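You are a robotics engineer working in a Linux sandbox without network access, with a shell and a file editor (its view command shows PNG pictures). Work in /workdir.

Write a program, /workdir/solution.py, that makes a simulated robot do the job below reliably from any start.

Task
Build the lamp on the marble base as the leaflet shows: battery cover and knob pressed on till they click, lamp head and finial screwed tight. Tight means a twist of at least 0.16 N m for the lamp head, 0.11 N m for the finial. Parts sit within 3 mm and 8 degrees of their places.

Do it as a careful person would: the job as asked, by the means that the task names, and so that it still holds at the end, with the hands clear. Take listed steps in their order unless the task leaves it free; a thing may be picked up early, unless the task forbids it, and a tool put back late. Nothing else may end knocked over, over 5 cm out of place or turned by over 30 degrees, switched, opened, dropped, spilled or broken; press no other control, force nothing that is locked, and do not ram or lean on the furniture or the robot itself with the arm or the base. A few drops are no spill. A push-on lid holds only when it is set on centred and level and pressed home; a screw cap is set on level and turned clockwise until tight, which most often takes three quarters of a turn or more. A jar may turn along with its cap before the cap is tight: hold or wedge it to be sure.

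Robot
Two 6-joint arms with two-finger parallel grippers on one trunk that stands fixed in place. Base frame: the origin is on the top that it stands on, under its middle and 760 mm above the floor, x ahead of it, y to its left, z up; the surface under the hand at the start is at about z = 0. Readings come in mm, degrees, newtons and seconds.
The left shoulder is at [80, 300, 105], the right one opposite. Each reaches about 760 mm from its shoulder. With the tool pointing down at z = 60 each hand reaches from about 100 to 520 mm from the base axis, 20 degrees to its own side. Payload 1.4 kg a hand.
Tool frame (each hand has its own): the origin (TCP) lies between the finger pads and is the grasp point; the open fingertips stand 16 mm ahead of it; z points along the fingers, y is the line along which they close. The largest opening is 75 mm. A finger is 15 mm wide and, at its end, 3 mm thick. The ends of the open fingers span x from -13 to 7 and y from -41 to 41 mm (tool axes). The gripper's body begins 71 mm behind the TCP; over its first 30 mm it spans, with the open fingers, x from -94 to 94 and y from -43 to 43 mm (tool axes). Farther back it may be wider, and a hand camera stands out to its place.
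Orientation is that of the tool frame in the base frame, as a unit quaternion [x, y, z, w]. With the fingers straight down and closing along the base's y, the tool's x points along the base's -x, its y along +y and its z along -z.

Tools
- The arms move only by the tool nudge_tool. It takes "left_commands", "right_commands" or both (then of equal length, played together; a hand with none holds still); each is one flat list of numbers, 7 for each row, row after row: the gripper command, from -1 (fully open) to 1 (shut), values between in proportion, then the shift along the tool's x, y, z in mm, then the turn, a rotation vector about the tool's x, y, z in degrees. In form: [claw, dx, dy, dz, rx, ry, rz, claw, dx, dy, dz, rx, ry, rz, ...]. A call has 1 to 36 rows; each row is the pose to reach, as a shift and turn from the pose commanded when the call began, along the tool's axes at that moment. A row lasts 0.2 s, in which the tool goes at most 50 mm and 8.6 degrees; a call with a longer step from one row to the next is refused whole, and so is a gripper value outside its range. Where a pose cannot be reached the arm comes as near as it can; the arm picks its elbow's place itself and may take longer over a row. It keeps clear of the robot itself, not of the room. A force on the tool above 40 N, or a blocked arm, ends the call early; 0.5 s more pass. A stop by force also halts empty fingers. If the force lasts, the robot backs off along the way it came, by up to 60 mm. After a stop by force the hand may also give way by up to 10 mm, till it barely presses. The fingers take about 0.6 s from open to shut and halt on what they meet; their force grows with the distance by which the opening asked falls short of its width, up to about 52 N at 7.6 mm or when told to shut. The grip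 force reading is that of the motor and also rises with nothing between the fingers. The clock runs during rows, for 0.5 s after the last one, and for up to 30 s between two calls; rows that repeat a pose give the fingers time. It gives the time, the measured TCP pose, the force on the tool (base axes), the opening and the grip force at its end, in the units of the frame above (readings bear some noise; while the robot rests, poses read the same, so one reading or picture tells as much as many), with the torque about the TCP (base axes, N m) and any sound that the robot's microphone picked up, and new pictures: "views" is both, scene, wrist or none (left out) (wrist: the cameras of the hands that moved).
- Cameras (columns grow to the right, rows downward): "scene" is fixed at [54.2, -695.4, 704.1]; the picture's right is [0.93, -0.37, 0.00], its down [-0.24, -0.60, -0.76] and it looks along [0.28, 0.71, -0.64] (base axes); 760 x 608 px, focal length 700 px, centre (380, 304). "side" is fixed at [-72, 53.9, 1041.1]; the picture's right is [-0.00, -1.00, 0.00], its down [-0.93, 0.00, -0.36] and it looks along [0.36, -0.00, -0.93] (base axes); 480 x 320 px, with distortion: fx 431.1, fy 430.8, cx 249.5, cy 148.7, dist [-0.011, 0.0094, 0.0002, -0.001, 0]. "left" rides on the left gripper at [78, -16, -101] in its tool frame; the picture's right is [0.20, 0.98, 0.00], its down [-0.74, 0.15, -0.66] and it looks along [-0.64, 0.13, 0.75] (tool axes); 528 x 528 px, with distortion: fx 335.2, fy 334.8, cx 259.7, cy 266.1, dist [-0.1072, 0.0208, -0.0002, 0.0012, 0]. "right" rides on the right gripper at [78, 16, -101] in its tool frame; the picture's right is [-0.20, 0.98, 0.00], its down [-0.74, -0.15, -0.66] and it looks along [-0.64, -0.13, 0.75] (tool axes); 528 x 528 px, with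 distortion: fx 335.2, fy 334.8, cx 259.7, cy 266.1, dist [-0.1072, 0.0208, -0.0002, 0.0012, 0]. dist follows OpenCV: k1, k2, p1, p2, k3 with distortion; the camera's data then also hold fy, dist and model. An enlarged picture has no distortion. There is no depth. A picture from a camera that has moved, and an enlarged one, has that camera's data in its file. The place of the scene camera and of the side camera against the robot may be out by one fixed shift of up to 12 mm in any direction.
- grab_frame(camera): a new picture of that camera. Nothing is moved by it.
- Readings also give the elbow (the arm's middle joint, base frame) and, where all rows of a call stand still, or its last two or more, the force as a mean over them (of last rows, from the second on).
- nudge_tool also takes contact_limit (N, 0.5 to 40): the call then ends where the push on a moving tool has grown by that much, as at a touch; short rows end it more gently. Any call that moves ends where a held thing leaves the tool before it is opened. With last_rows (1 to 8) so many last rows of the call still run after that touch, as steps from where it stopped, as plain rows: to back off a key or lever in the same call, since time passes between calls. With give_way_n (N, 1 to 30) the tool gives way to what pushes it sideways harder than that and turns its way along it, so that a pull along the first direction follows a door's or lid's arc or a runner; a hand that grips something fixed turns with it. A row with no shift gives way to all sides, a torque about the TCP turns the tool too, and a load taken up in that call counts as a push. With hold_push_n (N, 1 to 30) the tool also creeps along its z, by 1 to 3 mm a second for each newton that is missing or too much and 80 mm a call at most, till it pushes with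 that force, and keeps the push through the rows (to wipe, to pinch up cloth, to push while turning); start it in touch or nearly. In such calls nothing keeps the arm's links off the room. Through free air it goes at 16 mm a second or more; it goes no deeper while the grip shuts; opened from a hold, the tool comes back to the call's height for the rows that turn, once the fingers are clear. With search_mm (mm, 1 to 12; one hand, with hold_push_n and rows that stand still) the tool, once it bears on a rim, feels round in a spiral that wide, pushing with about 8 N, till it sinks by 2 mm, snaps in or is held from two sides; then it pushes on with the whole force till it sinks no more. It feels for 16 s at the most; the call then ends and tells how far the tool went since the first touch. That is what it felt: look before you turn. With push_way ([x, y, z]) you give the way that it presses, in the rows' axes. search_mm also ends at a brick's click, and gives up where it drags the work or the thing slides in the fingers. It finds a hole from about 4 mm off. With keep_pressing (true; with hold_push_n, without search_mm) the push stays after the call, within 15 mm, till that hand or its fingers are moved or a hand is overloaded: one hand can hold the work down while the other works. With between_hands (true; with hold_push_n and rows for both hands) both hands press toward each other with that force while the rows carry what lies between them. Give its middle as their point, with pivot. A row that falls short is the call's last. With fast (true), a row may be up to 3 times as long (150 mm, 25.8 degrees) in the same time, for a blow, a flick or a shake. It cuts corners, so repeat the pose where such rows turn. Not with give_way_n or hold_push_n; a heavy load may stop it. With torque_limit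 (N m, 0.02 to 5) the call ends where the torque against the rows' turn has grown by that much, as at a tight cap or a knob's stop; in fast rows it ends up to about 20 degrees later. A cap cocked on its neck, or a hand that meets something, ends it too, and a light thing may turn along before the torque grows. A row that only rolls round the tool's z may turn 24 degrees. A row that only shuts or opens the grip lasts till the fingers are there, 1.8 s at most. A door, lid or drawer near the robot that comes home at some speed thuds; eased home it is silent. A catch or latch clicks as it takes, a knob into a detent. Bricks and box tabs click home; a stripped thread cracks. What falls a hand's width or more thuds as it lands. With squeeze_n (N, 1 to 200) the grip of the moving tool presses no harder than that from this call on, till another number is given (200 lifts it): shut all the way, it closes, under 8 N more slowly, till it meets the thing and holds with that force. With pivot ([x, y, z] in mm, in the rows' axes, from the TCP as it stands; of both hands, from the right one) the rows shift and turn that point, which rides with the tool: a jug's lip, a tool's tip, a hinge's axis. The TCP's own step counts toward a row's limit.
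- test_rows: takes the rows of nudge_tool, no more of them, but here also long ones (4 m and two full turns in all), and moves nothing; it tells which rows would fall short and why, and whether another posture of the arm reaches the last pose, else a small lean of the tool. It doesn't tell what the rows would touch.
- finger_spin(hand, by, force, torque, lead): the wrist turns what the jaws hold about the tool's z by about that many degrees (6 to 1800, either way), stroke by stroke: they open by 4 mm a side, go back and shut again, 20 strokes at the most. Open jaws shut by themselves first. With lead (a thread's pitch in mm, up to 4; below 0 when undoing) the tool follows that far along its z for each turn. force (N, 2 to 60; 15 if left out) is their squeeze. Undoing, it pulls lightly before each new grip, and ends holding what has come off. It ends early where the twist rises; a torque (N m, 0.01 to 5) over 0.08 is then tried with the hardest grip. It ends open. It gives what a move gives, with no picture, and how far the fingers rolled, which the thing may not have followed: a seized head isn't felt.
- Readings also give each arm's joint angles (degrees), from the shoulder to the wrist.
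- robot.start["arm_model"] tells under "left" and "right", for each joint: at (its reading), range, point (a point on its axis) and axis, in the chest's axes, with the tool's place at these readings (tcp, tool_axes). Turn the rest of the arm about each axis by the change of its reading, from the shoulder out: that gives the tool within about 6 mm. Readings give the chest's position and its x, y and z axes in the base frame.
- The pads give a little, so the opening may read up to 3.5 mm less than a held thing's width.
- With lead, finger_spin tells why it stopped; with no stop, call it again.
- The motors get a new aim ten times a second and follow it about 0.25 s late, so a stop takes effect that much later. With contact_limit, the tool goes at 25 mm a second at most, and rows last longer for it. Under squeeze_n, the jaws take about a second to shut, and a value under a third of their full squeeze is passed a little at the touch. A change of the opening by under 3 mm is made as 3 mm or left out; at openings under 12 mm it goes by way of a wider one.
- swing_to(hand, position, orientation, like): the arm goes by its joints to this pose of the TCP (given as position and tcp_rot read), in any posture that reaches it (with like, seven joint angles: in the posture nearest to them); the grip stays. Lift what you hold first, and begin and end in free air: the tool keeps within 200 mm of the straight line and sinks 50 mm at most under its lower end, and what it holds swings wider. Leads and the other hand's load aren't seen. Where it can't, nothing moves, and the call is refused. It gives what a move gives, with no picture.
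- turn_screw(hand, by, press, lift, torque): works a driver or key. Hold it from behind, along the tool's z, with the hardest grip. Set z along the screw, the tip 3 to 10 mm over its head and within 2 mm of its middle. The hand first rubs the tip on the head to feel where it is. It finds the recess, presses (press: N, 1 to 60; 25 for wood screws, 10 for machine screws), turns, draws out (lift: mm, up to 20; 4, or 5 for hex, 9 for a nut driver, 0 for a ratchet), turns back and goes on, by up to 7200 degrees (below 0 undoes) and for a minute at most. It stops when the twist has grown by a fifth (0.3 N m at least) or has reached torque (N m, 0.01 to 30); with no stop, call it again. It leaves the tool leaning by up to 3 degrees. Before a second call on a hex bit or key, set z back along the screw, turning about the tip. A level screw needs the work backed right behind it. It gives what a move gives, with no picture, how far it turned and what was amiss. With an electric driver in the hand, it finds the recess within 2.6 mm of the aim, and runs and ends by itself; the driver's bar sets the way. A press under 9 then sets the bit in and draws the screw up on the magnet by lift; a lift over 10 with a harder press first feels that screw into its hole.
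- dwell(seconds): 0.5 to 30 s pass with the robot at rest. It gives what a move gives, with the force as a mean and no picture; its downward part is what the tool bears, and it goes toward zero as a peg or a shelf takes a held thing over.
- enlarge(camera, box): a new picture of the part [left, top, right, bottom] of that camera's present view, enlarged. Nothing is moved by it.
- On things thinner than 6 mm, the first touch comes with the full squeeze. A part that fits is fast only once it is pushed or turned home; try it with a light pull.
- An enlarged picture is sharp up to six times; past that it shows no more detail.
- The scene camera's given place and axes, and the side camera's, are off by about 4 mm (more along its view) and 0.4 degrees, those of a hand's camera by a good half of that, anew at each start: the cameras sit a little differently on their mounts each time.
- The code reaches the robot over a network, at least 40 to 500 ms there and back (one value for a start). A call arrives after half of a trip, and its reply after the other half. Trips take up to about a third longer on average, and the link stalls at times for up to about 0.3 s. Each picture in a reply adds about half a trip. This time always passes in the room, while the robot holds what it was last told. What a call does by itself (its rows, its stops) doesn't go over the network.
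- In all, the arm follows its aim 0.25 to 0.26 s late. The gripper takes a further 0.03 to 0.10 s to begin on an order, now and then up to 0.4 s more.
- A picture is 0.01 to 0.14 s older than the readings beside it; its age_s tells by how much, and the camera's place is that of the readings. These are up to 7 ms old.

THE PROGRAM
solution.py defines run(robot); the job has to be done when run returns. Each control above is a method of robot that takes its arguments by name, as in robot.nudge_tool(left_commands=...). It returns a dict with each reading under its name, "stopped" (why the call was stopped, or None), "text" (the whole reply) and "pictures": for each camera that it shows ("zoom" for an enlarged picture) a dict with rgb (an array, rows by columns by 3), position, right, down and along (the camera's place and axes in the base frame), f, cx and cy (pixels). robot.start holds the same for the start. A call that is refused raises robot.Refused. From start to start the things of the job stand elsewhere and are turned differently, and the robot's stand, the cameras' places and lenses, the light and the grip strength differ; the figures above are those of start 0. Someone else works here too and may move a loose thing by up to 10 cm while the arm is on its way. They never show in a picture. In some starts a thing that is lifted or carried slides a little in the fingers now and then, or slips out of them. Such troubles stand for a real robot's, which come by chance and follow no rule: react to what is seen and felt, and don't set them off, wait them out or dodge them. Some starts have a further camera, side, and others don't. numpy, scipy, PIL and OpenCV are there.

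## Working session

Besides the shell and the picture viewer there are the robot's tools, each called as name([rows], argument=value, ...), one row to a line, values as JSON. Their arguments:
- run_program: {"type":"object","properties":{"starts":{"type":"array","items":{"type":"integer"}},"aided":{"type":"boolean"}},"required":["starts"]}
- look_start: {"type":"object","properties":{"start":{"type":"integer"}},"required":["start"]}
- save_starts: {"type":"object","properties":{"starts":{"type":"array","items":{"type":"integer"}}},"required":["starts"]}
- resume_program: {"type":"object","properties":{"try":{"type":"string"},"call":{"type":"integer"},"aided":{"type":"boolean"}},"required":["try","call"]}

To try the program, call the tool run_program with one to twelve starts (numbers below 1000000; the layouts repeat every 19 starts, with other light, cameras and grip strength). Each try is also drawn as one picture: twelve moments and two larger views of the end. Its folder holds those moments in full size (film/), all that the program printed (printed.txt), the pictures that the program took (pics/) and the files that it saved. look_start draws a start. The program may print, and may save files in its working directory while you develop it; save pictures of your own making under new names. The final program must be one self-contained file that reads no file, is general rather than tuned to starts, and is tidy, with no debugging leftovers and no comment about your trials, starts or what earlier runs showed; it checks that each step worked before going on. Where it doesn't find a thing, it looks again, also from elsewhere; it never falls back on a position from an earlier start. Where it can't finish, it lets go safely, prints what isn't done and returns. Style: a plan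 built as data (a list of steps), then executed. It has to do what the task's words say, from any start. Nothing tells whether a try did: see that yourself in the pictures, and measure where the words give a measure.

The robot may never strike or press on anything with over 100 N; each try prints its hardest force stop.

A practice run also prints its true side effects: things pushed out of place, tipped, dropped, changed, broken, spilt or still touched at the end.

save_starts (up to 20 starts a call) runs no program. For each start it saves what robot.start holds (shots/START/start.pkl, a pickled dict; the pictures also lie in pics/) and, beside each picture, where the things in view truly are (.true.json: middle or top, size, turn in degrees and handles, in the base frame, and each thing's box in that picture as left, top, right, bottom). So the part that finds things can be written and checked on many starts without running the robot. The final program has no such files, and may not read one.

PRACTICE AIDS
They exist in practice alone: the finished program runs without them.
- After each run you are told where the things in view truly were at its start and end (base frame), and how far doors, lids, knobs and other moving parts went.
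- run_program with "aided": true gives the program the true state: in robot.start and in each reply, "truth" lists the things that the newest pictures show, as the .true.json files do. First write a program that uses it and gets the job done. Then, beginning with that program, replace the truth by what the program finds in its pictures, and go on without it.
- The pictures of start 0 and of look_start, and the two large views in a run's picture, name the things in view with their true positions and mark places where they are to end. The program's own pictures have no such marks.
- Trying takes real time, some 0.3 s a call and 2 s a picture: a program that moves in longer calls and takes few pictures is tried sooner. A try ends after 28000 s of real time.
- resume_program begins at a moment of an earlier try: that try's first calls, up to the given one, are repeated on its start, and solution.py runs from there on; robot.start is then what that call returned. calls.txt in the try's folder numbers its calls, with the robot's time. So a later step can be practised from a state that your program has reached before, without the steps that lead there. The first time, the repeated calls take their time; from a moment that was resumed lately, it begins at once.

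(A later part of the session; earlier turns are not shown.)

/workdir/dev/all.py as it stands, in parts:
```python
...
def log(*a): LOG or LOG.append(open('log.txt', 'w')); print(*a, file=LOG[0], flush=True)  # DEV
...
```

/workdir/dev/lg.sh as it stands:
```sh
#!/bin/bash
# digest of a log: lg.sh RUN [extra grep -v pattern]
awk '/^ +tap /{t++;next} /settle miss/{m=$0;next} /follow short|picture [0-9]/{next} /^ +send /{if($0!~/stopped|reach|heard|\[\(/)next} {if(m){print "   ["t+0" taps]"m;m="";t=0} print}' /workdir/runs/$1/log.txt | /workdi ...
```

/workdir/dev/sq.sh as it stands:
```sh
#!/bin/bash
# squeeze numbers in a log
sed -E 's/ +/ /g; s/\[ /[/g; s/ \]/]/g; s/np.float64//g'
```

run_program(starts=[138,139,140,142,143,144,145,146,147,148,150,151])

```text
start 138: the program ran to its end; ended at 1891 s after 842 calls; force stops 0; side effects: none; picture: runs/023_start138/film.png
truly, at the start (base frame, mm): column foot middle [256.0, -265.0, 11.0], turned 39.0 degrees; clear block middle [341.0, -421.0, 13.0], turned 157.0 degrees; spacer ring middle [314.0, -233.0, 10.0], turned -147.0 degrees; amber block middle [486.0, -188.0, 17.0], turned -86.0 degrees; spacer ring middle [367.0, -203.0, 10.0], turned -56.0 degrees; green block middle [425.0, -217.0, 15.0], turned -102.0 degrees; spacer ring middle [242.0, -206.0, 10.0], turned 24.0 degrees; red bead middle [471.0, -359.0, 15.0], turned 171.0 degrees; battery pack middle [253.0, 245.0, 16.0], turned -145.0 degrees; diffuser tube middle [223.0, 112.0, 26.0], turned -86.0 degrees; lampshade middle [412.0, 195.0, 49.0], turned -86.0 degrees; battery cover middle [289.0, 135.0, 13.0], turned 2.0 degrees; dimmer knob middle [292.0, 340.0, 9.0], turned -18.0 degrees; lamp head middle [476.0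, -293.0, 19.0], turned -150.0 degrees; finial middle [187.0, 250.0, 17.0], turned -86.0 degrees; lamp parts tray middle [381.0, -268.0, 6.0], turned -86.0 degrees
truly, at the end (base frame, mm): column foot middle [393.0, -32.0, 38.0], turned 104.0 degrees; clear block middle [394.0, -32.0, 57.0], turned -83.0 degrees; spacer ring middle [393.0, -32.0, 139.0], turned -127.0 degrees; amber block middle [394.0, -32.0, 92.0], turned -85.0 degrees; spacer ring middle [394.0, -32.0, 109.0], turned -37.0 degrees; green block middle [394.0, -32.0, 124.0], turned 4.0 degrees; spacer ring middle [393.0, -32.0, 75.0], turned 71.0 degrees; red bead middle [394.0, -33.0, 153.0], turned -65.0 degrees; battery pack middle [398.0, -84.0, 31.0], turned -86.0 degrees; diffuser tube middle [394.0, -33.0, 199.0], turned -95.0 degrees; lampshade middle [394.0, -32.0, 194.0], turned -82.0 degrees; battery cover middle [398.0, -84.0, 40.0], turned -86.0 degrees; dimmer knob middle [390.0, 20.0, 41.0], turned -57.0 degrees; lamp head middle [394.0, -32.0, 203.0], turned 170.0 degrees; finial middle [187.0, 250.0, 17.0], turned -86.0 degrees; kettle lid middle [469.0, 456.0, 215.0], turned to -0.0 degrees (shut 0.0, open 82.0)
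truly, parts that move: kettle lid turns from 0 (shut) to 82 (open) degrees: -0 at the start, -0 to -0 on the way, -0 at the end
green block: the right arm stopped in row 6 (right hand): the held thing left the tool
finial: the left arm did not arrive
finial: the left arm did not arrive
finial: the left arm did not arrive
finial: the left arm did not arrive
finial: the left arm did not arrive
finial: the left arm did not arrive
Giving up: the finial could not be fitted. Not fitted: finial.

start 139: the program ran to its end; ended at 2596 s after 983 calls; force stops 0; side effects: none; picture: runs/023_start139/film.png
truly, at the start (base frame, mm): column foot middle [322.0, -214.0, 11.0], turned -92.0 degrees; clear block middle [357.0, -300.0, 18.0], turned 50.0 degrees; spacer ring middle [271.0, -244.0, 10.0], turned -106.0 degrees; amber block middle [504.0, -128.0, 17.0], turned -20.0 degrees; spacer ring middle [391.0, -162.0, 10.0], turned 77.0 degrees; green block middle [490.0, -280.0, 15.0], turned 104.0 degrees; spacer ring middle [348.0, -370.0, 5.0], turned -55.0 degrees; red bead middle [505.0, -337.0, 9.0], turned 119.0 degrees; battery pack middle [289.0, 302.0, 16.0], turned 9.0 degrees; diffuser tube middle [235.0, 171.0, 26.0], turned -84.0 degrees; lampshade middle [420.0, 278.0, 49.0], turned -87.0 degrees; battery cover middle [295.0, 218.0, 13.0], turned -177.0 degrees; dimmer knob middle [244.0, 331.0, 14.0], turned -83.0 degrees; lamp head middle [480.0, -211.0, 19.0], turned 17.0 degrees; finial middle [239.0, 390.0, 12.0], turned -28.0 degrees; lamp parts tray middle [346.0, 253.0, 6.0], turned -84.0 degrees
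truly, at the end (base frame, mm): column foot middle [401.0, 23.0, 38.0], turned -55.0 degrees; clear block middle [402.0, 24.0, 57.0], turned 141.0 degrees; spacer ring middle [401.0, 23.0, 109.0], turned -41.0 degrees; amber block middle [401.0, 23.0, 92.0], turned 4.0 degrees; spacer ring middle [401.0, 23.0, 75.0], turned 98.0 degrees; green block middle [401.0, 23.0, 124.0], turned 140.0 degrees; spacer ring middle [401.0, 23.0, 139.0], turned -7.0 degrees; red bead middle [402.0, 23.0, 153.0], turned -102.0 degrees; battery pack middle [407.0, -29.0, 31.0], turned -84.0 degrees; diffuser tube middle [402.0, 23.0, 199.0], turned -124.0 degrees; lampshade middle [402.0, 23.0, 194.0], turned -90.0 degrees; battery cover middle [407.0, -29.0, 40.0], turned -84.0 degrees; dimmer knob middle [396.0, 75.0, 41.0], turned -120.0 degrees; lamp head middle [402.0, 23.0, 203.0], turned 69.0 degrees; finial middle [402.0, 23.0, 249.0], turned 26.0 degrees; lamp parts tray middle [346.0, 253.0, 6.0], turned -84.0 degrees
truly, parts that move: kettle lid turns from 0 (shut) to 82 (open) degrees: -0 at the start, -0 to -0 on the way, -0 at the end
diffuser tube: the diffuser tube is not where it was
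diffuser tube: no grip takes the diffuser tube to its seat
lampshade: no longer in its place: base
The lamp is built.

start 140: the program ran to its end; ended at 2567 s after 913 calls; force stops 0; side effects: none; picture: runs/023_start140/film.png
truly, at the start (base frame, mm): column foot middle [323.0, -332.0, 6.0], turned -11.0 degrees; clear block middle [390.0, -194.0, 18.0], turned -16.0 degrees; spacer ring middle [196.0, -329.0, 5.0], turned -172.0 degrees; amber block middle [459.0, -120.0, 17.0], turned -94.0 degrees; spacer ring middle [232.0, -102.0, 10.0], turned 157.0 degrees; green block middle [287.0, -142.0, 15.0], turned -153.0 degrees; spacer ring middle [224.0, -229.0, 10.0], turned 9.0 degrees; red bead middle [408.0, -334.0, 9.0], turned -104.0 degrees; battery pack middle [311.0, 335.0, 16.0], turned -3.0 degrees; diffuser tube middle [316.0, 435.0, 21.0], turned 48.0 degrees; lampshade middle [432.0, 267.0, 49.0], turned -96.0 degrees; battery cover middle [234.0, 206.0, 13.0], turned 177.0 degrees; dimmer knob middle [220.0, 443.0, 9.0], turned -127.0 degrees; lamp head middle [303.0, -216.0, 19.0], turned -164.0 degrees; finial middle [313.0, 267.0, 17.0], turned 134.0 degrees; lamp parts tray middle [357.0, 275.0, 6.0], turned -96.0 degrees
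truly, at the end (base frame, mm): column foot middle [390.0, 47.0, 38.0], turned 96.0 degrees; clear block middle [389.0, 46.0, 57.0], turned -5.0 degrees; spacer ring middle [390.0, 47.0, 75.0], turned -56.0 degrees; amber block middle [390.0, 47.0, 92.0], turned -94.0 degrees; spacer ring middle [390.0, 47.0, 109.0], turned 66.0 degrees; red bead middle [390.0, 47.0, 153.0], turned -74.0 degrees; battery pack middle [386.0, -5.0, 31.0], turned 85.0 degrees; diffuser tube middle [390.0, 47.0, 199.0], turned -33.0 degrees; lampshade middle [391.0, 47.0, 194.0], turned -102.0 degrees; battery cover middle [386.0, -5.0, 40.0], turned -95.0 degrees; dimmer knob middle [394.0, 99.0, 41.0], turned -38.0 degrees; lamp head middle [390.0, 47.0, 203.0], turned 48.0 degrees; finial middle [390.0, 47.0, 249.0], turned -78.0 degrees; lamp parts tray middle [357.0, 275.0, 6.0], turned -96.0 degrees; lamp parts tray middle [345.0, -186.0, 6.0], turned -94.0 degrees; marble lamp base middle [390.0, 47.0, 85.0], turned -94.0 degrees
truly, parts that move: kettle lid turns from 0 (shut) to 82 (open) degrees: -0 at the start, -0 to -0 on the way, -0 at the end
red bead: the red bead is not where it was
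lamp head: no longer in its place: base
finial: the left arm stopped in row 16 (left hand): the held thing left the tool
finial: the left hand cannot back off
finial: the left hand cannot back off
finial: the left hand cannot back off
finial: the left hand cannot back off
finial: the left hand cannot back off
Giving up: the finial could not be fitted. Not fitted: finial.

start 142: the program ran to its end; ended at 2073 s after 850 calls; force stops 0; side effects: none; picture: runs/023_start142/film.png
truly, at the start (base frame, mm): column foot middle [252.0, -282.0, 6.0], turned 85.0 degrees; clear block middle [419.0, -190.0, 18.0], turned -103.0 degrees; spacer ring middle [337.0, -38.0, 10.0], turned 6.0 degrees; amber block middle [362.0, -108.0, 17.0], turned -162.0 degrees; spacer ring middle [228.0, -46.0, 10.0], turned -44.0 degrees; green block middle [298.0, -134.0, 15.0], turned 159.0 degrees; spacer ring middle [431.0, -45.0, 10.0], turned 85.0 degrees; red bead middle [529.0, -193.0, 14.0], turned -2.0 degrees; battery pack middle [202.0, 489.0, 11.0], turned 151.0 degrees; diffuser tube middle [255.0, 369.0, 26.0], turned -117.0 degrees; lampshade middle [396.0, 360.0, 49.0], turned -83.0 degrees; dimmer knob middle [194.0, 411.0, 14.0], turned -83.0 degrees; lamp head middle [444.0, -96.0, 19.0], turned 125.0 degrees; finial middle [150.0, 480.0, 12.0], turned 89.0 degrees; lamp parts tray middle [322.0, 351.0, 6.0], turned -83.0 degrees; poetry book middle [380.0, -458.0, 33.0], turned 92.0 degrees
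truly, at the end (base frame, mm): column foot middle [380.0, 122.0, 38.0], turned 163.0 degrees; clear block middle [381.0, 122.0, 57.0], turned -41.0 degrees; spacer ring middle [380.0, 123.0, 109.0], turned 32.0 degrees; amber block middle [381.0, 122.0, 92.0], turned -129.0 degrees; spacer ring middle [381.0, 123.0, 139.0], turned -84.0 degrees; green block middle [381.0, 123.0, 124.0], turned -174.0 degrees; red bead middle [381.0, 122.0, 153.0], turned 94.0 degrees; battery pack middle [387.0, 70.0, 31.0], turned 96.0 degrees; diffuser tube middle [381.0, 122.0, 199.0], turned 147.0 degrees; lampshade middle [381.0, 122.0, 194.0], turned -101.0 degrees; battery cover middle [387.0, 70.0, 40.0], turned 96.0 degrees; dimmer knob middle [374.0, 174.0, 41.0], turned -117.0 degrees; lamp head middle [380.0, 122.0, 203.0], turned -178.0 degrees; finial middle [380.0, 122.0, 249.0], turned -100.0 degrees; lamp parts tray middle [322.0, 351.0, 6.0], turned -83.0 degrees; marble lamp base middle [380.0, 122.0, 85.0], turned -83.0 degrees
truly, parts that move: kettle lid turns from 0 (shut) to 82 (open) degrees: -0 at the start, -0 to -0 on the way, -0 at the end
column foot: the right arm stopped in row 7 (right hand): the held thing left the tool
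column foot: the column foot is not where it was
lampshade: the lampshade is not where it was
The lamp is built.

start 143: the program ran to its end; ended at 1900 s after 783 calls; force stops 0; side effects: none; picture: runs/023_start143/film.png
truly, at the start (base frame, mm): column foot middle [244.0, -289.0, 11.0], turned -160.0 degrees; clear block middle [335.0, -356.0, 18.0], turned -60.0 degrees; spacer ring middle [219.0, -420.0, 5.0], turned -126.0 degrees; amber block middle [471.0, -256.0, 17.0], turned 37.0 degrees; spacer ring middle [436.0, -322.0, 10.0], turned 170.0 degrees; green block middle [471.0, -417.0, 10.0], turned 40.0 degrees; spacer ring middle [284.0, -196.0, 10.0], turned -39.0 degrees; red bead middle [514.0, -351.0, 14.0], turned -72.0 degrees; battery pack middle [296.0, 242.0, 16.0], turned 6.0 degrees; diffuser tube middle [279.0, 338.0, 21.0], turned -120.0 degrees; lampshade middle [425.0, 194.0, 49.0], turned -87.0 degrees; battery cover middle [301.0, 135.0, 13.0], turned 1.0 degrees; dimmer knob middle [236.0, 124.0, 14.0], turned -141.0 degrees; lamp head middle [351.0, -262.0, 19.0], turned -86.0 degrees; finial middle [205.0, 172.0, 17.0], turned -28.0 degrees; lamp parts tray middle [373.0, -274.0, 6.0], turned -88.0 degrees
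truly, at the end (base frame, mm): column foot middle [394.0, -39.0, 38.0], turned -175.0 degrees; clear block middle [394.0, -39.0, 57.0], turned 1.0 degrees; spacer ring middle [394.0, -39.0, 109.0], turned 8.0 degrees; amber block middle [394.0, -39.0, 92.0], turned 1.0 degrees; spacer ring middle [395.0, -39.0, 139.0], turned -160.0 degrees; green block middle [394.0, -39.0, 124.0], turned 135.0 degrees; spacer ring middle [394.0, -39.0, 75.0], turned -6.0 degrees; red bead middle [395.0, -39.0, 153.0], turned -30.0 degrees; battery pack middle [395.0, -91.0, 31.0], turned 90.0 degrees; diffuser tube middle [395.0, -39.0, 199.0], turned 147.0 degrees; lampshade middle [395.0, -38.0, 194.0], turned -90.0 degrees; battery cover middle [395.0, -91.0, 40.0], turned -88.0 degrees; dimmer knob middle [393.0, 13.0, 41.0], turned -54.0 degrees; lamp head middle [394.0, -39.0, 203.0], turned 171.0 degrees; finial middle [394.0, -39.0, 249.0], turned 141.0 degrees; lamp parts tray middle [373.0, -274.0, 6.0], turned -88.0 degrees
truly, parts that move: kettle lid turns from 0 (shut) to 82 (open) degrees: -0 at the start, -0 to -0 on the way, -0 at the end
The lamp is built.

start 144: the program ran to its end; ended at 1297 s after 522 calls; force stops 0; side effects: none; picture: runs/023_start144/film.png
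truly, at the start (base frame, mm): column foot middle [399.0, -139.0, 11.0], turned 178.0 degrees; clear block middle [303.0, -365.0, 13.0], turned 150.0 degrees; spacer ring middle [504.0, -132.0, 10.0], turned -87.0 degrees; amber block middle [485.0, -352.0, 12.0], turned -104.0 degrees; spacer ring middle [501.0, -217.0, 10.0], turned 5.0 degrees; green block middle [442.0, -223.0, 15.0], turned -89.0 degrees; spacer ring middle [241.0, -256.0, 10.0], turned -27.0 degrees; red bead middle [327.0, -153.0, 14.0], turned -9.0 degrees; battery pack middle [301.0, 296.0, 16.0], turned 9.0 degrees; diffuser tube middle [246.0, 165.0, 26.0], turned -84.0 degrees; lampshade middle [433.0, 255.0, 49.0], turned -84.0 degrees; battery cover middle [316.0, 233.0, 13.0], turned 102.0 degrees; dimmer knob middle [198.0, 385.0, 9.0], turned 6.0 degrees; lamp head middle [347.0, -254.0, 19.0], turned 28.0 degrees; finial middle [255.0, 282.0, 17.0], turned 45.0 degrees; lamp parts tray middle [358.0, 247.0, 6.0], turned -84.0 degrees
truly, at the end (base frame, mm): column foot middle [418.0, 27.0, 38.0], turned -160.0 degrees; clear block middle [418.0, 27.0, 57.0], turned -170.0 degrees; spacer ring middle [418.0, 27.0, 109.0], turned -67.0 degrees; amber block middle [417.0, 27.0, 92.0], turned -86.0 degrees; spacer ring middle [420.0, 29.0, 170.0], turned 53.0 degrees; green block middle [418.0, 27.0, 124.0], turned -131.0 degrees; spacer ring middle [418.0, 27.0, 75.0], turned 37.0 degrees; red bead middle [328.0, -153.0, 14.0], turned -9.0 degrees; battery pack middle [422.0, -25.0, 32.0], turned 94.0 degrees; diffuser tube middle [241.0, 177.0, 26.0], turned -86.0 degrees; lampshade middle [431.0, 260.0, 49.0], turned -86.0 degrees; battery cover middle [422.0, -25.0, 40.0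], turned 94.0 degrees; dimmer knob middle [414.0, 79.0, 41.0], turned 71.0 degrees; lamp head middle [349.0, -255.0, 19.0], turned 2.0 degrees; finial middle [254.0, 293.0, 17.0], turned 43.0 degrees; lamp parts tray middle [356.0, 255.0, 6.0], turned -86.0 degrees
first ring: the fingers missed the first ring
third ring: the third ring is not on the lamp
third ring: the left arm stopped in row 4 (left hand): the held thing left the tool
third ring: no grip takes the third ring to its seat
third ring: no grip takes the third ring to its seat
third ring: no grip takes the third ring to its seat
third ring: no grip takes the third ring to its seat
Giving up: the third ring could not be fitted. Not fitted: third ring, red bead, lamp head, diffuser tube, lampshade, finial.

start 145: the program ran to its end; ended at 788 s after 345 calls; force stops 0; side effects: none; picture: runs/023_start145/film.png
truly, at the start (base frame, mm): column foot middle [391.0, -174.0, 11.0], turned -177.0 degrees; clear block middle [336.0, -292.0, 18.0], turned -94.0 degrees; spacer ring middle [411.0, -237.0, 10.0], turned -49.0 degrees; amber block middle [456.0, -154.0, 17.0], turned -94.0 degrees; spacer ring middle [295.0, -202.0, 10.0], turned -3.0 degrees; green block middle [265.0, -365.0, 10.0], turned 120.0 degrees; spacer ring middle [467.0, -362.0, 5.0], turned 28.0 degrees; red bead middle [406.0, -369.0, 9.0], turned 83.0 degrees; battery pack middle [308.0, 405.0, 11.0], turned 41.0 degrees; diffuser tube middle [242.0, 187.0, 26.0], turned -95.0 degrees; lampshade middle [443.0, 238.0, 49.0], turned -95.0 degrees; battery cover middle [312.0, 199.0, 13.0], turned -7.0 degrees; dimmer knob middle [245.0, 408.0, 9.0], turned -51.0 degrees; lamp head middle [276.0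, -261.0, 19.0], turned -6.0 degrees; finial middle [240.0, 254.0, 17.0], turned 14.0 degrees; lamp parts tray middle [368.0, 246.0, 6.0], turned -95.0 degrees
truly, at the end (base frame, mm): column foot middle [391.0, -174.0, 11.0], turned -177.0 degrees; clear block middle [336.0, -292.0, 18.0], turned -94.0 degrees; spacer ring middle [411.0, -237.0, 10.0], turned -49.0 degrees; amber block middle [456.0, -154.0, 17.0], turned -94.0 degrees; spacer ring middle [295.0, -202.0, 10.0], turned -3.0 degrees; green block middle [265.0, -365.0, 10.0], turned 120.0 degrees; spacer ring middle [467.0, -362.0, 5.0], turned 28.0 degrees; red bead middle [406.0, -369.0, 9.0], turned 83.0 degrees; battery pack middle [384.0, -39.0, 33.0], turned -93.0 degrees; diffuser tube middle [242.0, 187.0, 26.0], turned -95.0 degrees; lampshade middle [437.0, 268.0, 49.0], turned -95.0 degrees; battery cover middle [322.0, 198.0, 20.0], turned 10.0 degrees; dimmer knob middle [391.0, 65.0, 41.0], turned 51.0 degrees; lamp head middle [276.0, -261.0, 19.0], turned -6.0 degrees; finial middle [240.0, 254.0, 17.0], turned 14.0 degrees; lamp parts tray middle [341.0, -219.0, 6.0], turned -94.0 degrees
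battery pack: the battery pack does not go home
battery pack: the battery pack does not go home
battery cover: the battery cover is not where it was
battery cover: the battery cover is not where it was
battery cover: the battery cover is not where it was
battery cover: the battery cover is not where it was
battery cover: no grip takes the battery cover to its seat
battery cover: the battery cover is not where it was
Giving up: the battery cover could not be fitted. Not fitted: battery cover, column foot, clear block, first ring, amber block, second ring, green block, third ring, red bead, lamp head, diffuser tube, lampshade, finial.

start 146: the program ran to its end; ended at 1807 s after 758 calls; force stops 0; side effects: none; picture: runs/023_start146/film.png
truly, at the start (base frame, mm): column foot middle [271.0, -336.0, 11.0], turned -84.0 degrees; clear block middle [412.0, -322.0, 18.0], turned -29.0 degrees; spacer ring middle [259.0, -402.0, 10.0], turned -122.0 degrees; amber block middle [482.0, -241.0, 17.0], turned -84.0 degrees; spacer ring middle [393.0, -475.0, 5.0], turned 165.0 degrees; green block middle [489.0, -315.0, 15.0], turned 18.0 degrees; spacer ring middle [324.0, -365.0, 10.0], turned 71.0 degrees; red bead middle [400.0, -407.0, 14.0], turned 8.0 degrees; battery pack middle [274.0, 192.0, 16.0], turned 9.0 degrees; diffuser tube middle [220.0, 61.0, 26.0], turned -84.0 degrees; lampshade middle [406.0, 150.0, 49.0], turned -84.0 degrees; battery cover middle [287.0, 64.0, 13.0], turned -22.0 degrees; dimmer knob middle [205.0, 205.0, 14.0], turned -84.0 degrees; lamp head middle [497.0, -456.0, 17.0], turned 3.0 degrees; finial middle [206.0, 145.0, 17.0], turned -53.0 degrees; lamp parts tray middle [380.0, -325.0, 6.0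], turned -84.0 degrees
truly, at the end (base frame, mm): column foot middle [385.0, -89.0, 38.0], turned -2.0 degrees; clear block middle [386.0, -88.0, 57.0], turned 5.0 degrees; spacer ring middle [385.0, -88.0, 139.0], turned -101.0 degrees; amber block middle [386.0, -88.0, 92.0], turned -85.0 degrees; spacer ring middle [385.0, -88.0, 109.0], turned -98.0 degrees; green block middle [385.0, -88.0, 124.0], turned 50.0 degrees; spacer ring middle [386.0, -88.0, 75.0], turned 122.0 degrees; red bead middle [385.0, -88.0, 153.0], turned 73.0 degrees; battery pack middle [391.0, -140.0, 32.0], turned -84.0 degrees; diffuser tube middle [385.0, -88.0, 199.0], turned -107.0 degrees; lampshade middle [386.0, -88.0, 194.0], turned -83.0 degrees; battery cover middle [391.0, -140.0, 40.0], turned -84.0 degrees; dimmer knob middle [380.0, -37.0, 41.0], turned -3.0 degrees; lamp head middle [386.0, -88.0, 203.0], turned -149.0 degrees; finial middle [386.0, -88.0, 249.0], turned 141.0 degrees; kettle lid middle [450.0, 402.0, 215.0], turned to -0.0 degrees (shut 0.0, open 82.0)
truly, parts that move: kettle lid turns from 0 (shut) to 82 (open) degrees: -0 at the start, -0 to -0 on the way, -0 at the end
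The lamp is built.

start 147: the program ran to its end; ended at 2015 s after 853 calls; force stops 0; side effects: none; picture: runs/023_start147/film.png
truly, at the start (base frame, mm): column foot middle [305.0, -286.0, 11.0], turned -84.0 degrees; clear block middle [385.0, -281.0, 18.0], turned -60.0 degrees; spacer ring middle [294.0, -236.0, 10.0], turned -9.0 degrees; amber block middle [494.0, -201.0, 17.0], turned 73.0 degrees; spacer ring middle [423.0, -424.0, 5.0], turned -100.0 degrees; green block middle [360.0, -214.0, 15.0], turned 8.0 degrees; spacer ring middle [283.0, -437.0, 5.0], turned -115.0 degrees; red bead middle [562.0, -407.0, 9.0], turned 167.0 degrees; battery pack middle [279.0, 253.0, 16.0], turned -18.0 degrees; diffuser tube middle [239.0, 95.0, 26.0], turned -71.0 degrees; lampshade middle [432.0, 227.0, 49.0], turned 2.0 degrees; battery cover middle [291.0, 156.0, 13.0], turned -5.0 degrees; dimmer knob middle [226.0, 279.0, 14.0], turned -149.0 degrees; lamp head middle [518.0, -286.0, 19.0], turned 153.0 degrees; finial middle [216.0, 217.0, 17.0], turned -29.0 degrees; lamp parts tray middle [414.0, -274.0, 6.0], turned -84.0 degrees
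truly, at the end (base frame, mm): column foot middle [417.0, -37.0, 38.0], turned -33.0 degrees; clear block middle [417.0, -37.0, 57.0], turned -40.0 degrees; spacer ring middle [417.0, -37.0, 75.0], turned 11.0 degrees; amber block middle [417.0, -37.0, 92.0], turned 50.0 degrees; spacer ring middle [417.0, -37.0, 139.0], turned -36.0 degrees; green block middle [417.0, -37.0, 124.0], turned 5.0 degrees; spacer ring middle [417.0, -37.0, 109.0], turned -20.0 degrees; red bead middle [417.0, -37.0, 153.0], turned -90.0 degrees; battery pack middle [423.0, -89.0, 31.0], turned -85.0 degrees; diffuser tube middle [417.0, -37.0, 199.0], turned -69.0 degrees; lampshade middle [417.0, -37.0, 194.0], turned -97.0 degrees; battery cover middle [423.0, -89.0, 40.0], turned -85.0 degrees; dimmer knob middle [412.0, 15.0, 41.0], turned 172.0 degrees; lamp head middle [418.0, -37.0, 203.0], turned 168.0 degrees; finial middle [418.0, -37.0, 249.0], turned 128.0 degrees; kettle lid middle [480.0, 453.0, 215.0], turned to -0.0 degrees (shut 0.0, open 82.0)
truly, parts that move: kettle lid turns from 0 (shut) to 82 (open) degrees: -0 at the start, -0 to -0 on the way, -0 at the end
clear block: the clear block is not in the fingers as it should be
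The lamp is built.

start 148: the program ran to its end; ended at 2335 s after 952 calls; force stops 0; side effects: none; picture: runs/023_start148/film.png
truly, at the start (base frame, mm): column foot middle [254.0, -397.0, 6.0], turned -170.0 degrees; clear block middle [243.0, -164.0, 18.0], turned -57.0 degrees; spacer ring middle [257.0, -267.0, 10.0], turned -37.0 degrees; amber block middle [490.0, -389.0, 12.0], turned 59.0 degrees; spacer ring middle [392.0, -389.0, 5.0], turned 73.0 degrees; green block middle [326.0, -185.0, 15.0], turned 168.0 degrees; spacer ring middle [469.0, -152.0, 10.0], turned 114.0 degrees; red bead middle [370.0, -251.0, 14.0], turned 147.0 degrees; battery pack middle [291.0, 248.0, 16.0], turned 8.0 degrees; diffuser tube middle [246.0, 141.0, 26.0], turned -44.0 degrees; lampshade middle [429.0, 232.0, 49.0], turned -88.0 degrees; battery cover middle [304.0, 175.0, 13.0], turned 0.0 degrees; dimmer knob middle [299.0, 378.0, 9.0], turned 36.0 degrees; lamp head middle [445.0, -246.0, 19.0], turned -11.0 degrees; finial middle [213.0, 236.0, 17.0], turned -123.0 degrees; lamp parts tray middle [373.0, -241.0, 6.0], turned -88.0 degrees
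truly, at the end (base frame, mm): column foot middle [394.0, -5.0, 38.0], turned -76.0 degrees; clear block middle [394.0, -5.0, 57.0], turned -89.0 degrees; spacer ring middle [393.0, -5.0, 109.0], turned -33.0 degrees; amber block middle [393.0, -5.0, 92.0], turned 136.0 degrees; spacer ring middle [393.0, -5.0, 139.0], turned 104.0 degrees; green block middle [394.0, -5.0, 124.0], turned -179.0 degrees; spacer ring middle [393.0, -5.0, 75.0], turned 148.0 degrees; red bead middle [393.0, -5.0, 153.0], turned -179.0 degrees; battery pack middle [396.0, -57.0, 31.0], turned 92.0 degrees; diffuser tube middle [393.0, -5.0, 199.0], turned -41.0 degrees; lampshade middle [393.0, -5.0, 194.0], turned -88.0 degrees; battery cover middle [396.0, -57.0, 40.0], turned 92.0 degrees; dimmer knob middle [391.0, 47.0, 41.0], turned -65.0 degrees; lamp head middle [393.0, -5.0, 203.0], turned 162.0 degrees; finial middle [393.0, -5.0, 249.0], turned 9.0 degrees; lamp parts tray middle [354.0, 229.0, 6.0], turned -88.0 degrees
truly, parts that move: kettle lid turns from 0 (shut) to 82 (open) degrees: -0 at the start, -0 to -0 on the way, -0 at the end
clear block: the clear block is not where it was
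lamp head: no longer in its place: base
lamp head: no longer in its place: base
The lamp is built.

start 150: the program ran to its end; ended at 746 s after 289 calls; force stops 0; side effects: none; picture: runs/023_start150/film.png
truly, at the start (base frame, mm): column foot middle [433.0, -270.0, 11.0], turned -14.0 degrees; clear block middle [479.0, -347.0, 13.0], turned 50.0 degrees; spacer ring middle [448.0, -158.0, 10.0], turned -78.0 degrees; amber block middle [495.0, -122.0, 17.0], turned -86.0 degrees; spacer ring middle [383.0, -344.0, 5.0], turned -125.0 degrees; green block middle [376.0, -147.0, 15.0], turned 94.0 degrees; spacer ring middle [310.0, -141.0, 10.0], turned 168.0 degrees; red bead middle [313.0, -367.0, 9.0], turned 36.0 degrees; battery pack middle [317.0, 278.0, 16.0], turned -102.0 degrees; diffuser tube middle [236.0, 172.0, 26.0], turned 8.0 degrees; lampshade middle [441.0, 270.0, 49.0], turned -84.0 degrees; battery cover middle [320.0, 206.0, 13.0], turned 4.0 degrees; dimmer knob middle [267.0, 345.0, 14.0], turned 124.0 degrees; lamp head middle [509.0, -192.0, 19.0], turned 98.0 degrees; finial middle [241.0, 233.0, 17.0], turned -156.0 degrees; lamp parts tray middle [366.0, 263.0, 6.0], turned -84.0 degrees
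truly, at the end (base frame, mm): column foot middle [433.0, -270.0, 11.0], turned -14.0 degrees; clear block middle [479.0, -347.0, 13.0], turned 50.0 degrees; spacer ring middle [448.0, -158.0, 10.0], turned -78.0 degrees; amber block middle [495.0, -122.0, 17.0], turned -86.0 degrees; spacer ring middle [383.0, -344.0, 5.0], turned -125.0 degrees; green block middle [376.0, -147.0, 15.0], turned 94.0 degrees; spacer ring middle [310.0, -141.0, 10.0], turned 168.0 degrees; red bead middle [313.0, -367.0, 9.0], turned 36.0 degrees; battery pack middle [424.0, -20.0, 31.0], turned -84.0 degrees; diffuser tube middle [216.0, 205.0, 26.0], turned 1.0 degrees; lampshade middle [432.0, 278.0, 49.0], turned -92.0 degrees; battery cover middle [314.0, 230.0, 20.0], turned 58.0 degrees; dimmer knob middle [414.0, 84.0, 41.0], turned 84.0 degrees; lamp head middle [509.0, -192.0, 19.0], turned 98.0 degrees; finial middle [229.0, 266.0, 17.0], turned -163.0 degrees; lamp parts tray middle [357.0, 280.0, 6.0], turned -92.0 degrees
truly, parts that move: kettle lid turns from 0 (shut) to 82 (open) degrees: -0 at the start, -0 to -0 on the way, -0 at the end
battery cover: the battery cover is not where it was
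battery cover: the battery cover is not where it was
battery cover: the battery cover is not where it was
battery cover: the fingers missed the battery cover
battery cover: the battery cover is not in sight
battery cover: the battery cover is not where it was
Giving up: the battery cover could not be fitted. Not fitted: battery cover, column foot, clear block, first ring, amber block, second ring, green block, third ring, red bead, lamp head, diffuser tube, lampshade, finial.

start 151: the program ran to its end; ended at 2163 s after 834 calls; force stops 0; side effects: none; picture: runs/023_start151/film.png
truly, at the start (base frame, mm): column foot middle [194.0, -181.0, 11.0], turned 118.0 degrees; clear block middle [297.0, -300.0, 18.0], turned 88.0 degrees; spacer ring middle [456.0, -230.0, 10.0], turned -63.0 degrees; amber block middle [450.0, -156.0, 17.0], turned -127.0 degrees; spacer ring middle [250.0, -367.0, 5.0], turned 124.0 degrees; green block middle [271.0, -163.0, 15.0], turned -48.0 degrees; spacer ring middle [376.0, -225.0, 10.0], turned 174.0 degrees; red bead middle [340.0, -380.0, 9.0], turned -74.0 degrees; battery pack middle [296.0, 207.0, 16.0], turned 127.0 degrees; diffuser tube middle [218.0, 186.0, 26.0], turned -96.0 degrees; lampshade middle [419.0, 235.0, 49.0], turned -96.0 degrees; battery cover middle [248.0, 316.0, 13.0], turned 157.0 degrees; dimmer knob middle [239.0, 241.0, 14.0], turned 120.0 degrees; lamp head middle [437.0, -290.0, 19.0], turned -104.0 degrees; finial middle [247.0, 399.0, 12.0], turned -56.0 degrees; lamp parts tray middle [345.0, 243.0, 6.0], turned -96.0 degrees
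truly, at the end (base frame, mm): column foot middle [381.0, 4.0, 38.0], turned 154.0 degrees; clear block middle [381.0, 4.0, 57.0], turned 81.0 degrees; spacer ring middle [382.0, 4.0, 109.0], turned 63.0 degrees; amber block middle [382.0, 4.0, 92.0], turned -98.0 degrees; spacer ring middle [381.0, 4.0, 139.0], turned -111.0 degrees; green block middle [381.0, 4.0, 124.0], turned -54.0 degrees; spacer ring middle [380.0, 4.0, 75.0], turned -165.0 degrees; red bead middle [381.0, 4.0, 153.0], turned -40.0 degrees; battery pack middle [375.0, -47.0, 31.0], turned 83.0 degrees; diffuser tube middle [381.0, 4.0, 199.0], turned -151.0 degrees; lampshade middle [382.0, 5.0, 194.0], turned -103.0 degrees; battery cover middle [375.0, -47.0, 40.0], turned 83.0 degrees; lamp head middle [381.0, 4.0, 203.0], turned -175.0 degrees; finial middle [381.0, 4.0, 249.0], turned 12.0 degrees; lamp parts tray middle [325.0, -226.0, 6.0], turned -97.0 degrees; lamp parts tray middle [345.0, 243.0, 6.0], turned -96.0 degrees
truly, parts that move: kettle lid turns from 0 (shut) to 82 (open) degrees: -0 at the start, -0 to -0 on the way, -0 at the end
The lamp is built.
```

```bash
cd /workdir/dev; W=200 ./lg.sh 023_start138 "cameras|fingers|settle miss|^ +File|~~|weight|watch|review" | awk '/STEP finial/{p=1} p' | head -14; grep -n -B4 -m1 "HALT left" ../runs/023_start138/log.txt | ./sq.sh | cut -c1-200
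```

```text
STEP finial
 way -18.334079571838412 ('left', 47, (-9.2)) relay -inf
 locate finial [1.75 0.78 2.43] [0. 0. 0.] support 0.48 0.14
 HALT left 1705.0 [190.9 247.84 50.03] F [-1.9, 0.4, 1.2] 36.0 did not arrive
 swing 1706.0 [0.04 -0.1 -0.02 -0.31 -0.05 -0.1]
 swing 1707.0 [0.05 -0.03 0.05 -0.02 -0.01 0.01]
TROUBLE the left arm did not arrive [' self.halt("did not arrive")', ' File "solution.py", line 739, in halt']
cover left [0. 0.67 1. 1.89]
 found finial [195.56 253.63 5.04] 0 0 0.51
 way -19.681902318564205 ('left', 47, (-10.6)) relay -inf
 locate finial [1.28 0.89 2.09] [-0. 0. 0.] support 0.5 0.1
 HALT left 1747.3 [192.9 251.72 67.18] F [-0.8, -0.5, 2.0] 36.0 did not arrive
 swing 1748.2 [0.09 -0.1 -0. -0.08 0.02 -0.1]
 swing 1749.2 [0.09 -0.01 -0.01 -0. 0.11 -0.]
1963- picture 251 left
1964- picture 252 left
1965- locate finial [1.75 0.78 2.43] [0. 0. 0.] support 0.48 0.14
1966- send left 7 1705.0 [190.9 247.84 50.03] lag [-0.73 1.29 5.28 -5.91 1.67 -0.43] F [-1.9, 0.4, 1.2] 36.0 
1967: HALT left 1705.0 [190.9 247.84 50.03] F [-1.9, 0.4, 1.2] 36.0 did not arrive
```

```bash
cd /workdir/dev; W=200 ./lg.sh 023_start140 "cameras|settle miss|^ +File|~~|weight|watch|review" | awk '/STEP finial/{p=1} p' | grep -v fingers | (head -22; echo ...; tail -22)
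```

```text
STEP finial
 way -14.147346356572221 ('left', 47, (-5.6)) relay -inf
 locate finial [-1.07 0.2 -2.01] [-0. 0. -0.] support 0.66 0.1
 locate finial [-0.63 0.42 0.94] [0. -0. -0.] support 0.64 0.52
 inspect finial [-0.09 -0.19 0.01] [0.01 0.15 -0.01] held y -0.31 support 0.58
 sight [-1.69 0.12 2.73] [-0.3 -0.78 0.02] support [0.66 0.55] off [1.04 1.59 267.49] lean 1.4 [252, 253]
 lamp seen 0.73
 sight [-0.15 -0.59 0.47] [-0.04 -0.18 -0.01] support [0.56 0.61] off [-0.03 1.18 249.12] lean 0.2 [254, 255]
 lamp seen 0.71
 sight [-0.42 -0.23 0.42] [-0.48 -0.67 -0.02] support [0.45 0.47] off [-0.5 -0.18 243.06] lean 0.2 [256, 257]
 lamp seen 0.7
 PULL [0.43 -0.11 1.17]
 locate finial [0.8 -2.38 -2.61] [0. 0. -0.] support 0.48 0.19
 locate finial [-0.75 0.15 -0.34] [-0. -0. -0.] support 0.53 0.41
 screw left 100 [0.09 -0.32 3.25] idle 0.056
 STROKE 0 100 26 felt -0.01 turned [-0.11 0.96 -99.54] drift [0.35 1.36 -1.84] F [-3.3, 0.2, 0.3] 21.8 22.0 
 STROKE 1 100 26 felt 0.01 turned [-0.22 0.37 -99.43] drift [0.59 -0.5 -1.36] F [-3.6, 0.4, -0.2] 23.2 22.0 
 STROKE 2 100 26 felt 0.0 turned [-0.19 0.54 -99.66] drift [0.14 -0.27 -1.66] F [-3.2, 0.8, 0.5] 21.2 22.0 
 STROKE 3 100 26 felt 0.0 turned [-0.18 0.51 -99.25] drift [0.04 0.52 -1.52] F [-4.1, 0.0, 0.3] 22.7 22.0 
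 STROKE 4 100 26 felt 0.02 turned [-0.09 0.41 -99.65] drift [-0.38 0.43 -0.43] F [-3.8, 0.8, -0.5] 21.8 22.0 
 STROKE 5 100 26 felt 0.0 turned [-0.23 0.32 -99.6] drift [0.29 -0.75 -1.31] F [-3.2, 0.4, -0.1] 22.2 22.0 
 STROKE 6 100 26 felt -0.01 turned [-0.11 0.65 -99.51] drift [0.16 -0.4 -1.56] F [-4.4, 0.4, 0.5] 20.6 22.0 
...
t [0.13 0.32 0.19] F [-3.4, -1.0, 0.1] 21.8 22.0 
 STROKE 4 30.0 29 felt 0.08 turned [-0.37 0.34 -29.78] drift [-0.18 -1.99 0.67] F [-2.2, -2.1, 0.3] 25.1 21.7 
 STROKE 5 30.0 33 felt 0.12 turned [-0.1 0.67 -29.19] drift [-0.89 -0.2 -0.26] F [-4.6, -0.2, -0.5] 34.0 21.7 
 STROKE 6 30.0 37 felt 0.16 turned [0.05 0.91 -29.1] drift [-0.45 -0.23 -0.09] F [-3.0, -1.4, -0.2] 34.3 22.0 
 STROKE 7 30.0 37 felt 0.15 turned [-0.5 0.3 -29.48] drift [0.16 -2.65 0.56] F [-2.7, -2.2, -0.3] 32.5 21.7 
TROUBLE the left hand cannot back off [' self.hands.back_off(arm)', ' File "solution.py", line 1679, in back_off']
TROUBLE the left hand cannot back off [' self.hands.back_off(arm)', ' File "solution.py", line 1679, in back_off']
TROUBLE the left hand cannot back off [' self.hands.back_off(arm)', ' File "solution.py", line 1679, in back_off']
TROUBLE the left hand cannot back off [' self.hands.back_off(arm)', ' File "solution.py", line 1679, in back_off']
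TROUBLE the left hand cannot back off [' self.hands.back_off(arm)', ' File "solution.py", line 1679, in back_off']
Traceback (most recent call last):
<run_path>.Trouble: the finial could not be fitted
```

```bash
cd /workdir/dev; cat > st.py <<'E'
import sys,glob,re
for f in sorted(glob.glob(f'/workdir/runs/{sys.argv[1]}*/log.txt')):
    out=''
    for l in open(f):
        w=l.split()
        if not w:continue
        if w[0]=='screw':out+=f"\n{f.split('/')[-2][-3:]} {w[1][0]} sweep {w[2]} idle {w[-1]}: ";n=0
        if w[0]=='STROKE':
            if w[2]=='30.0' or float(w[5])>.06:out+=f"{'P'+w[3] if w[2]=='30.0' else 'L'}:{w[5]} "
            else:out+='.'
        if w[0]=='TROUBLE' and out and 'left the tool' in l:out+=' LEFT '
    print(out,end='')
E
python3 st.py 023; echo; grep -h "lamp seen" ../runs/023_*/log.txt | awk '{print $3}' | sort -n | head -20 | tr '\n' ' '; grep -h " review" ../runs/023_*/log.txt | awk '{print $NF}' | sort -n | head -20 | tr '\n' ' '; grep -h " review" ../runs/023_*/log.txt | wc -l
```

```text
138 l sweep 110 idle 0.054: ............L:0.21 P20:0.27 P20:0.25 
139 l sweep 120 idle 0.064: ...........L:0.11 P20:0.23 P20:0.2 P22:0.12 P25:0.18 P28:0.37 
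139 l sweep 100 idle 0.056: ...................L:inf P26:0.14 P29:0.14 P33:0.13 P37:0.15 P37:0.1 P41:0.07 L:inf P41:0.14 P46:0.07 L:inf P46:0.13 P48:0.15 
140 l sweep 130 idle 0.05: ..........L:0.16 P20:0.14 P22:0.25 P22:0.09 P25:0.12 P28:0.18 P31:0.31 
140 l sweep 100 idle 0.056: ...................L:0.07  LEFT 
140 l sweep 105 idle 0.058: ..L:0.09 P26:0.09 P29:0.08 P33:0.12 P37:0.16 P37:0.15 
142 l sweep 130 idle 0.03: ....L:0.07 .....L:inf P20:0.26 P20:0.37 
142 l sweep 100 idle 0.056: .........L:0.07 .........L:inf P26:0.1 P29:0.13 P33:0.2 P33:0.16 
143 r sweep 130 idle 0.04: ..........L:inf P20:0.24 P20:0.18 P22:inf 
143 r sweep 100 idle 0.038: ...................L:inf P26:0.2 P26:0.16 
146 r sweep 120 idle 0.054: ............L:inf P20:0.35 P20:0.32 
146 r sweep 100 idle 0.046: ...................L:inf P26:0.15 P26:0.16 
147 r sweep 120 idle 0.038: ...........L:0.23 P20:0.35 P20:0.26 
147 r sweep 90 idle 0.058: .....................L:inf P26:0.14 P29:0.14 P33:0.11 P37:0.15 P37:0.13 P41:0.14 P46:0.22 
148 l sweep 120 idle 0.052: ............L:inf P20:0.07 L:inf P20:0.11 P22:0.35 P22:0.3 
148 l sweep 95 idle 0.056: ....................L:inf P26:0.15 P26:0.13 P29:0.15 
151 l sweep 120 idle 0.05: ...........L:0.19 P20:0.2 P22:inf P22:0.09 P25:0.2 P28:0.23 
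151 r sweep 100 idle 0.05: ...................L:0.07 L:inf P26:0.1 P29:0.13 P33:0.13 P37:0.18 P37:0.16 
0.06 0.08 0.13 0.17 0.24 0.27 0.27 0.34 0.34 0.36 0.36 0.36 0.38 0.39 0.39 0.4 0.4 0.4 0.4 0.41 0.05 0.05 0.06 0.07 0.08 0.08 0.11 0.15 0.18 0.21 0.22 0.34 0.37 0.38 0.38 0.38 0.42 0.42 0.43 0.43 179
```

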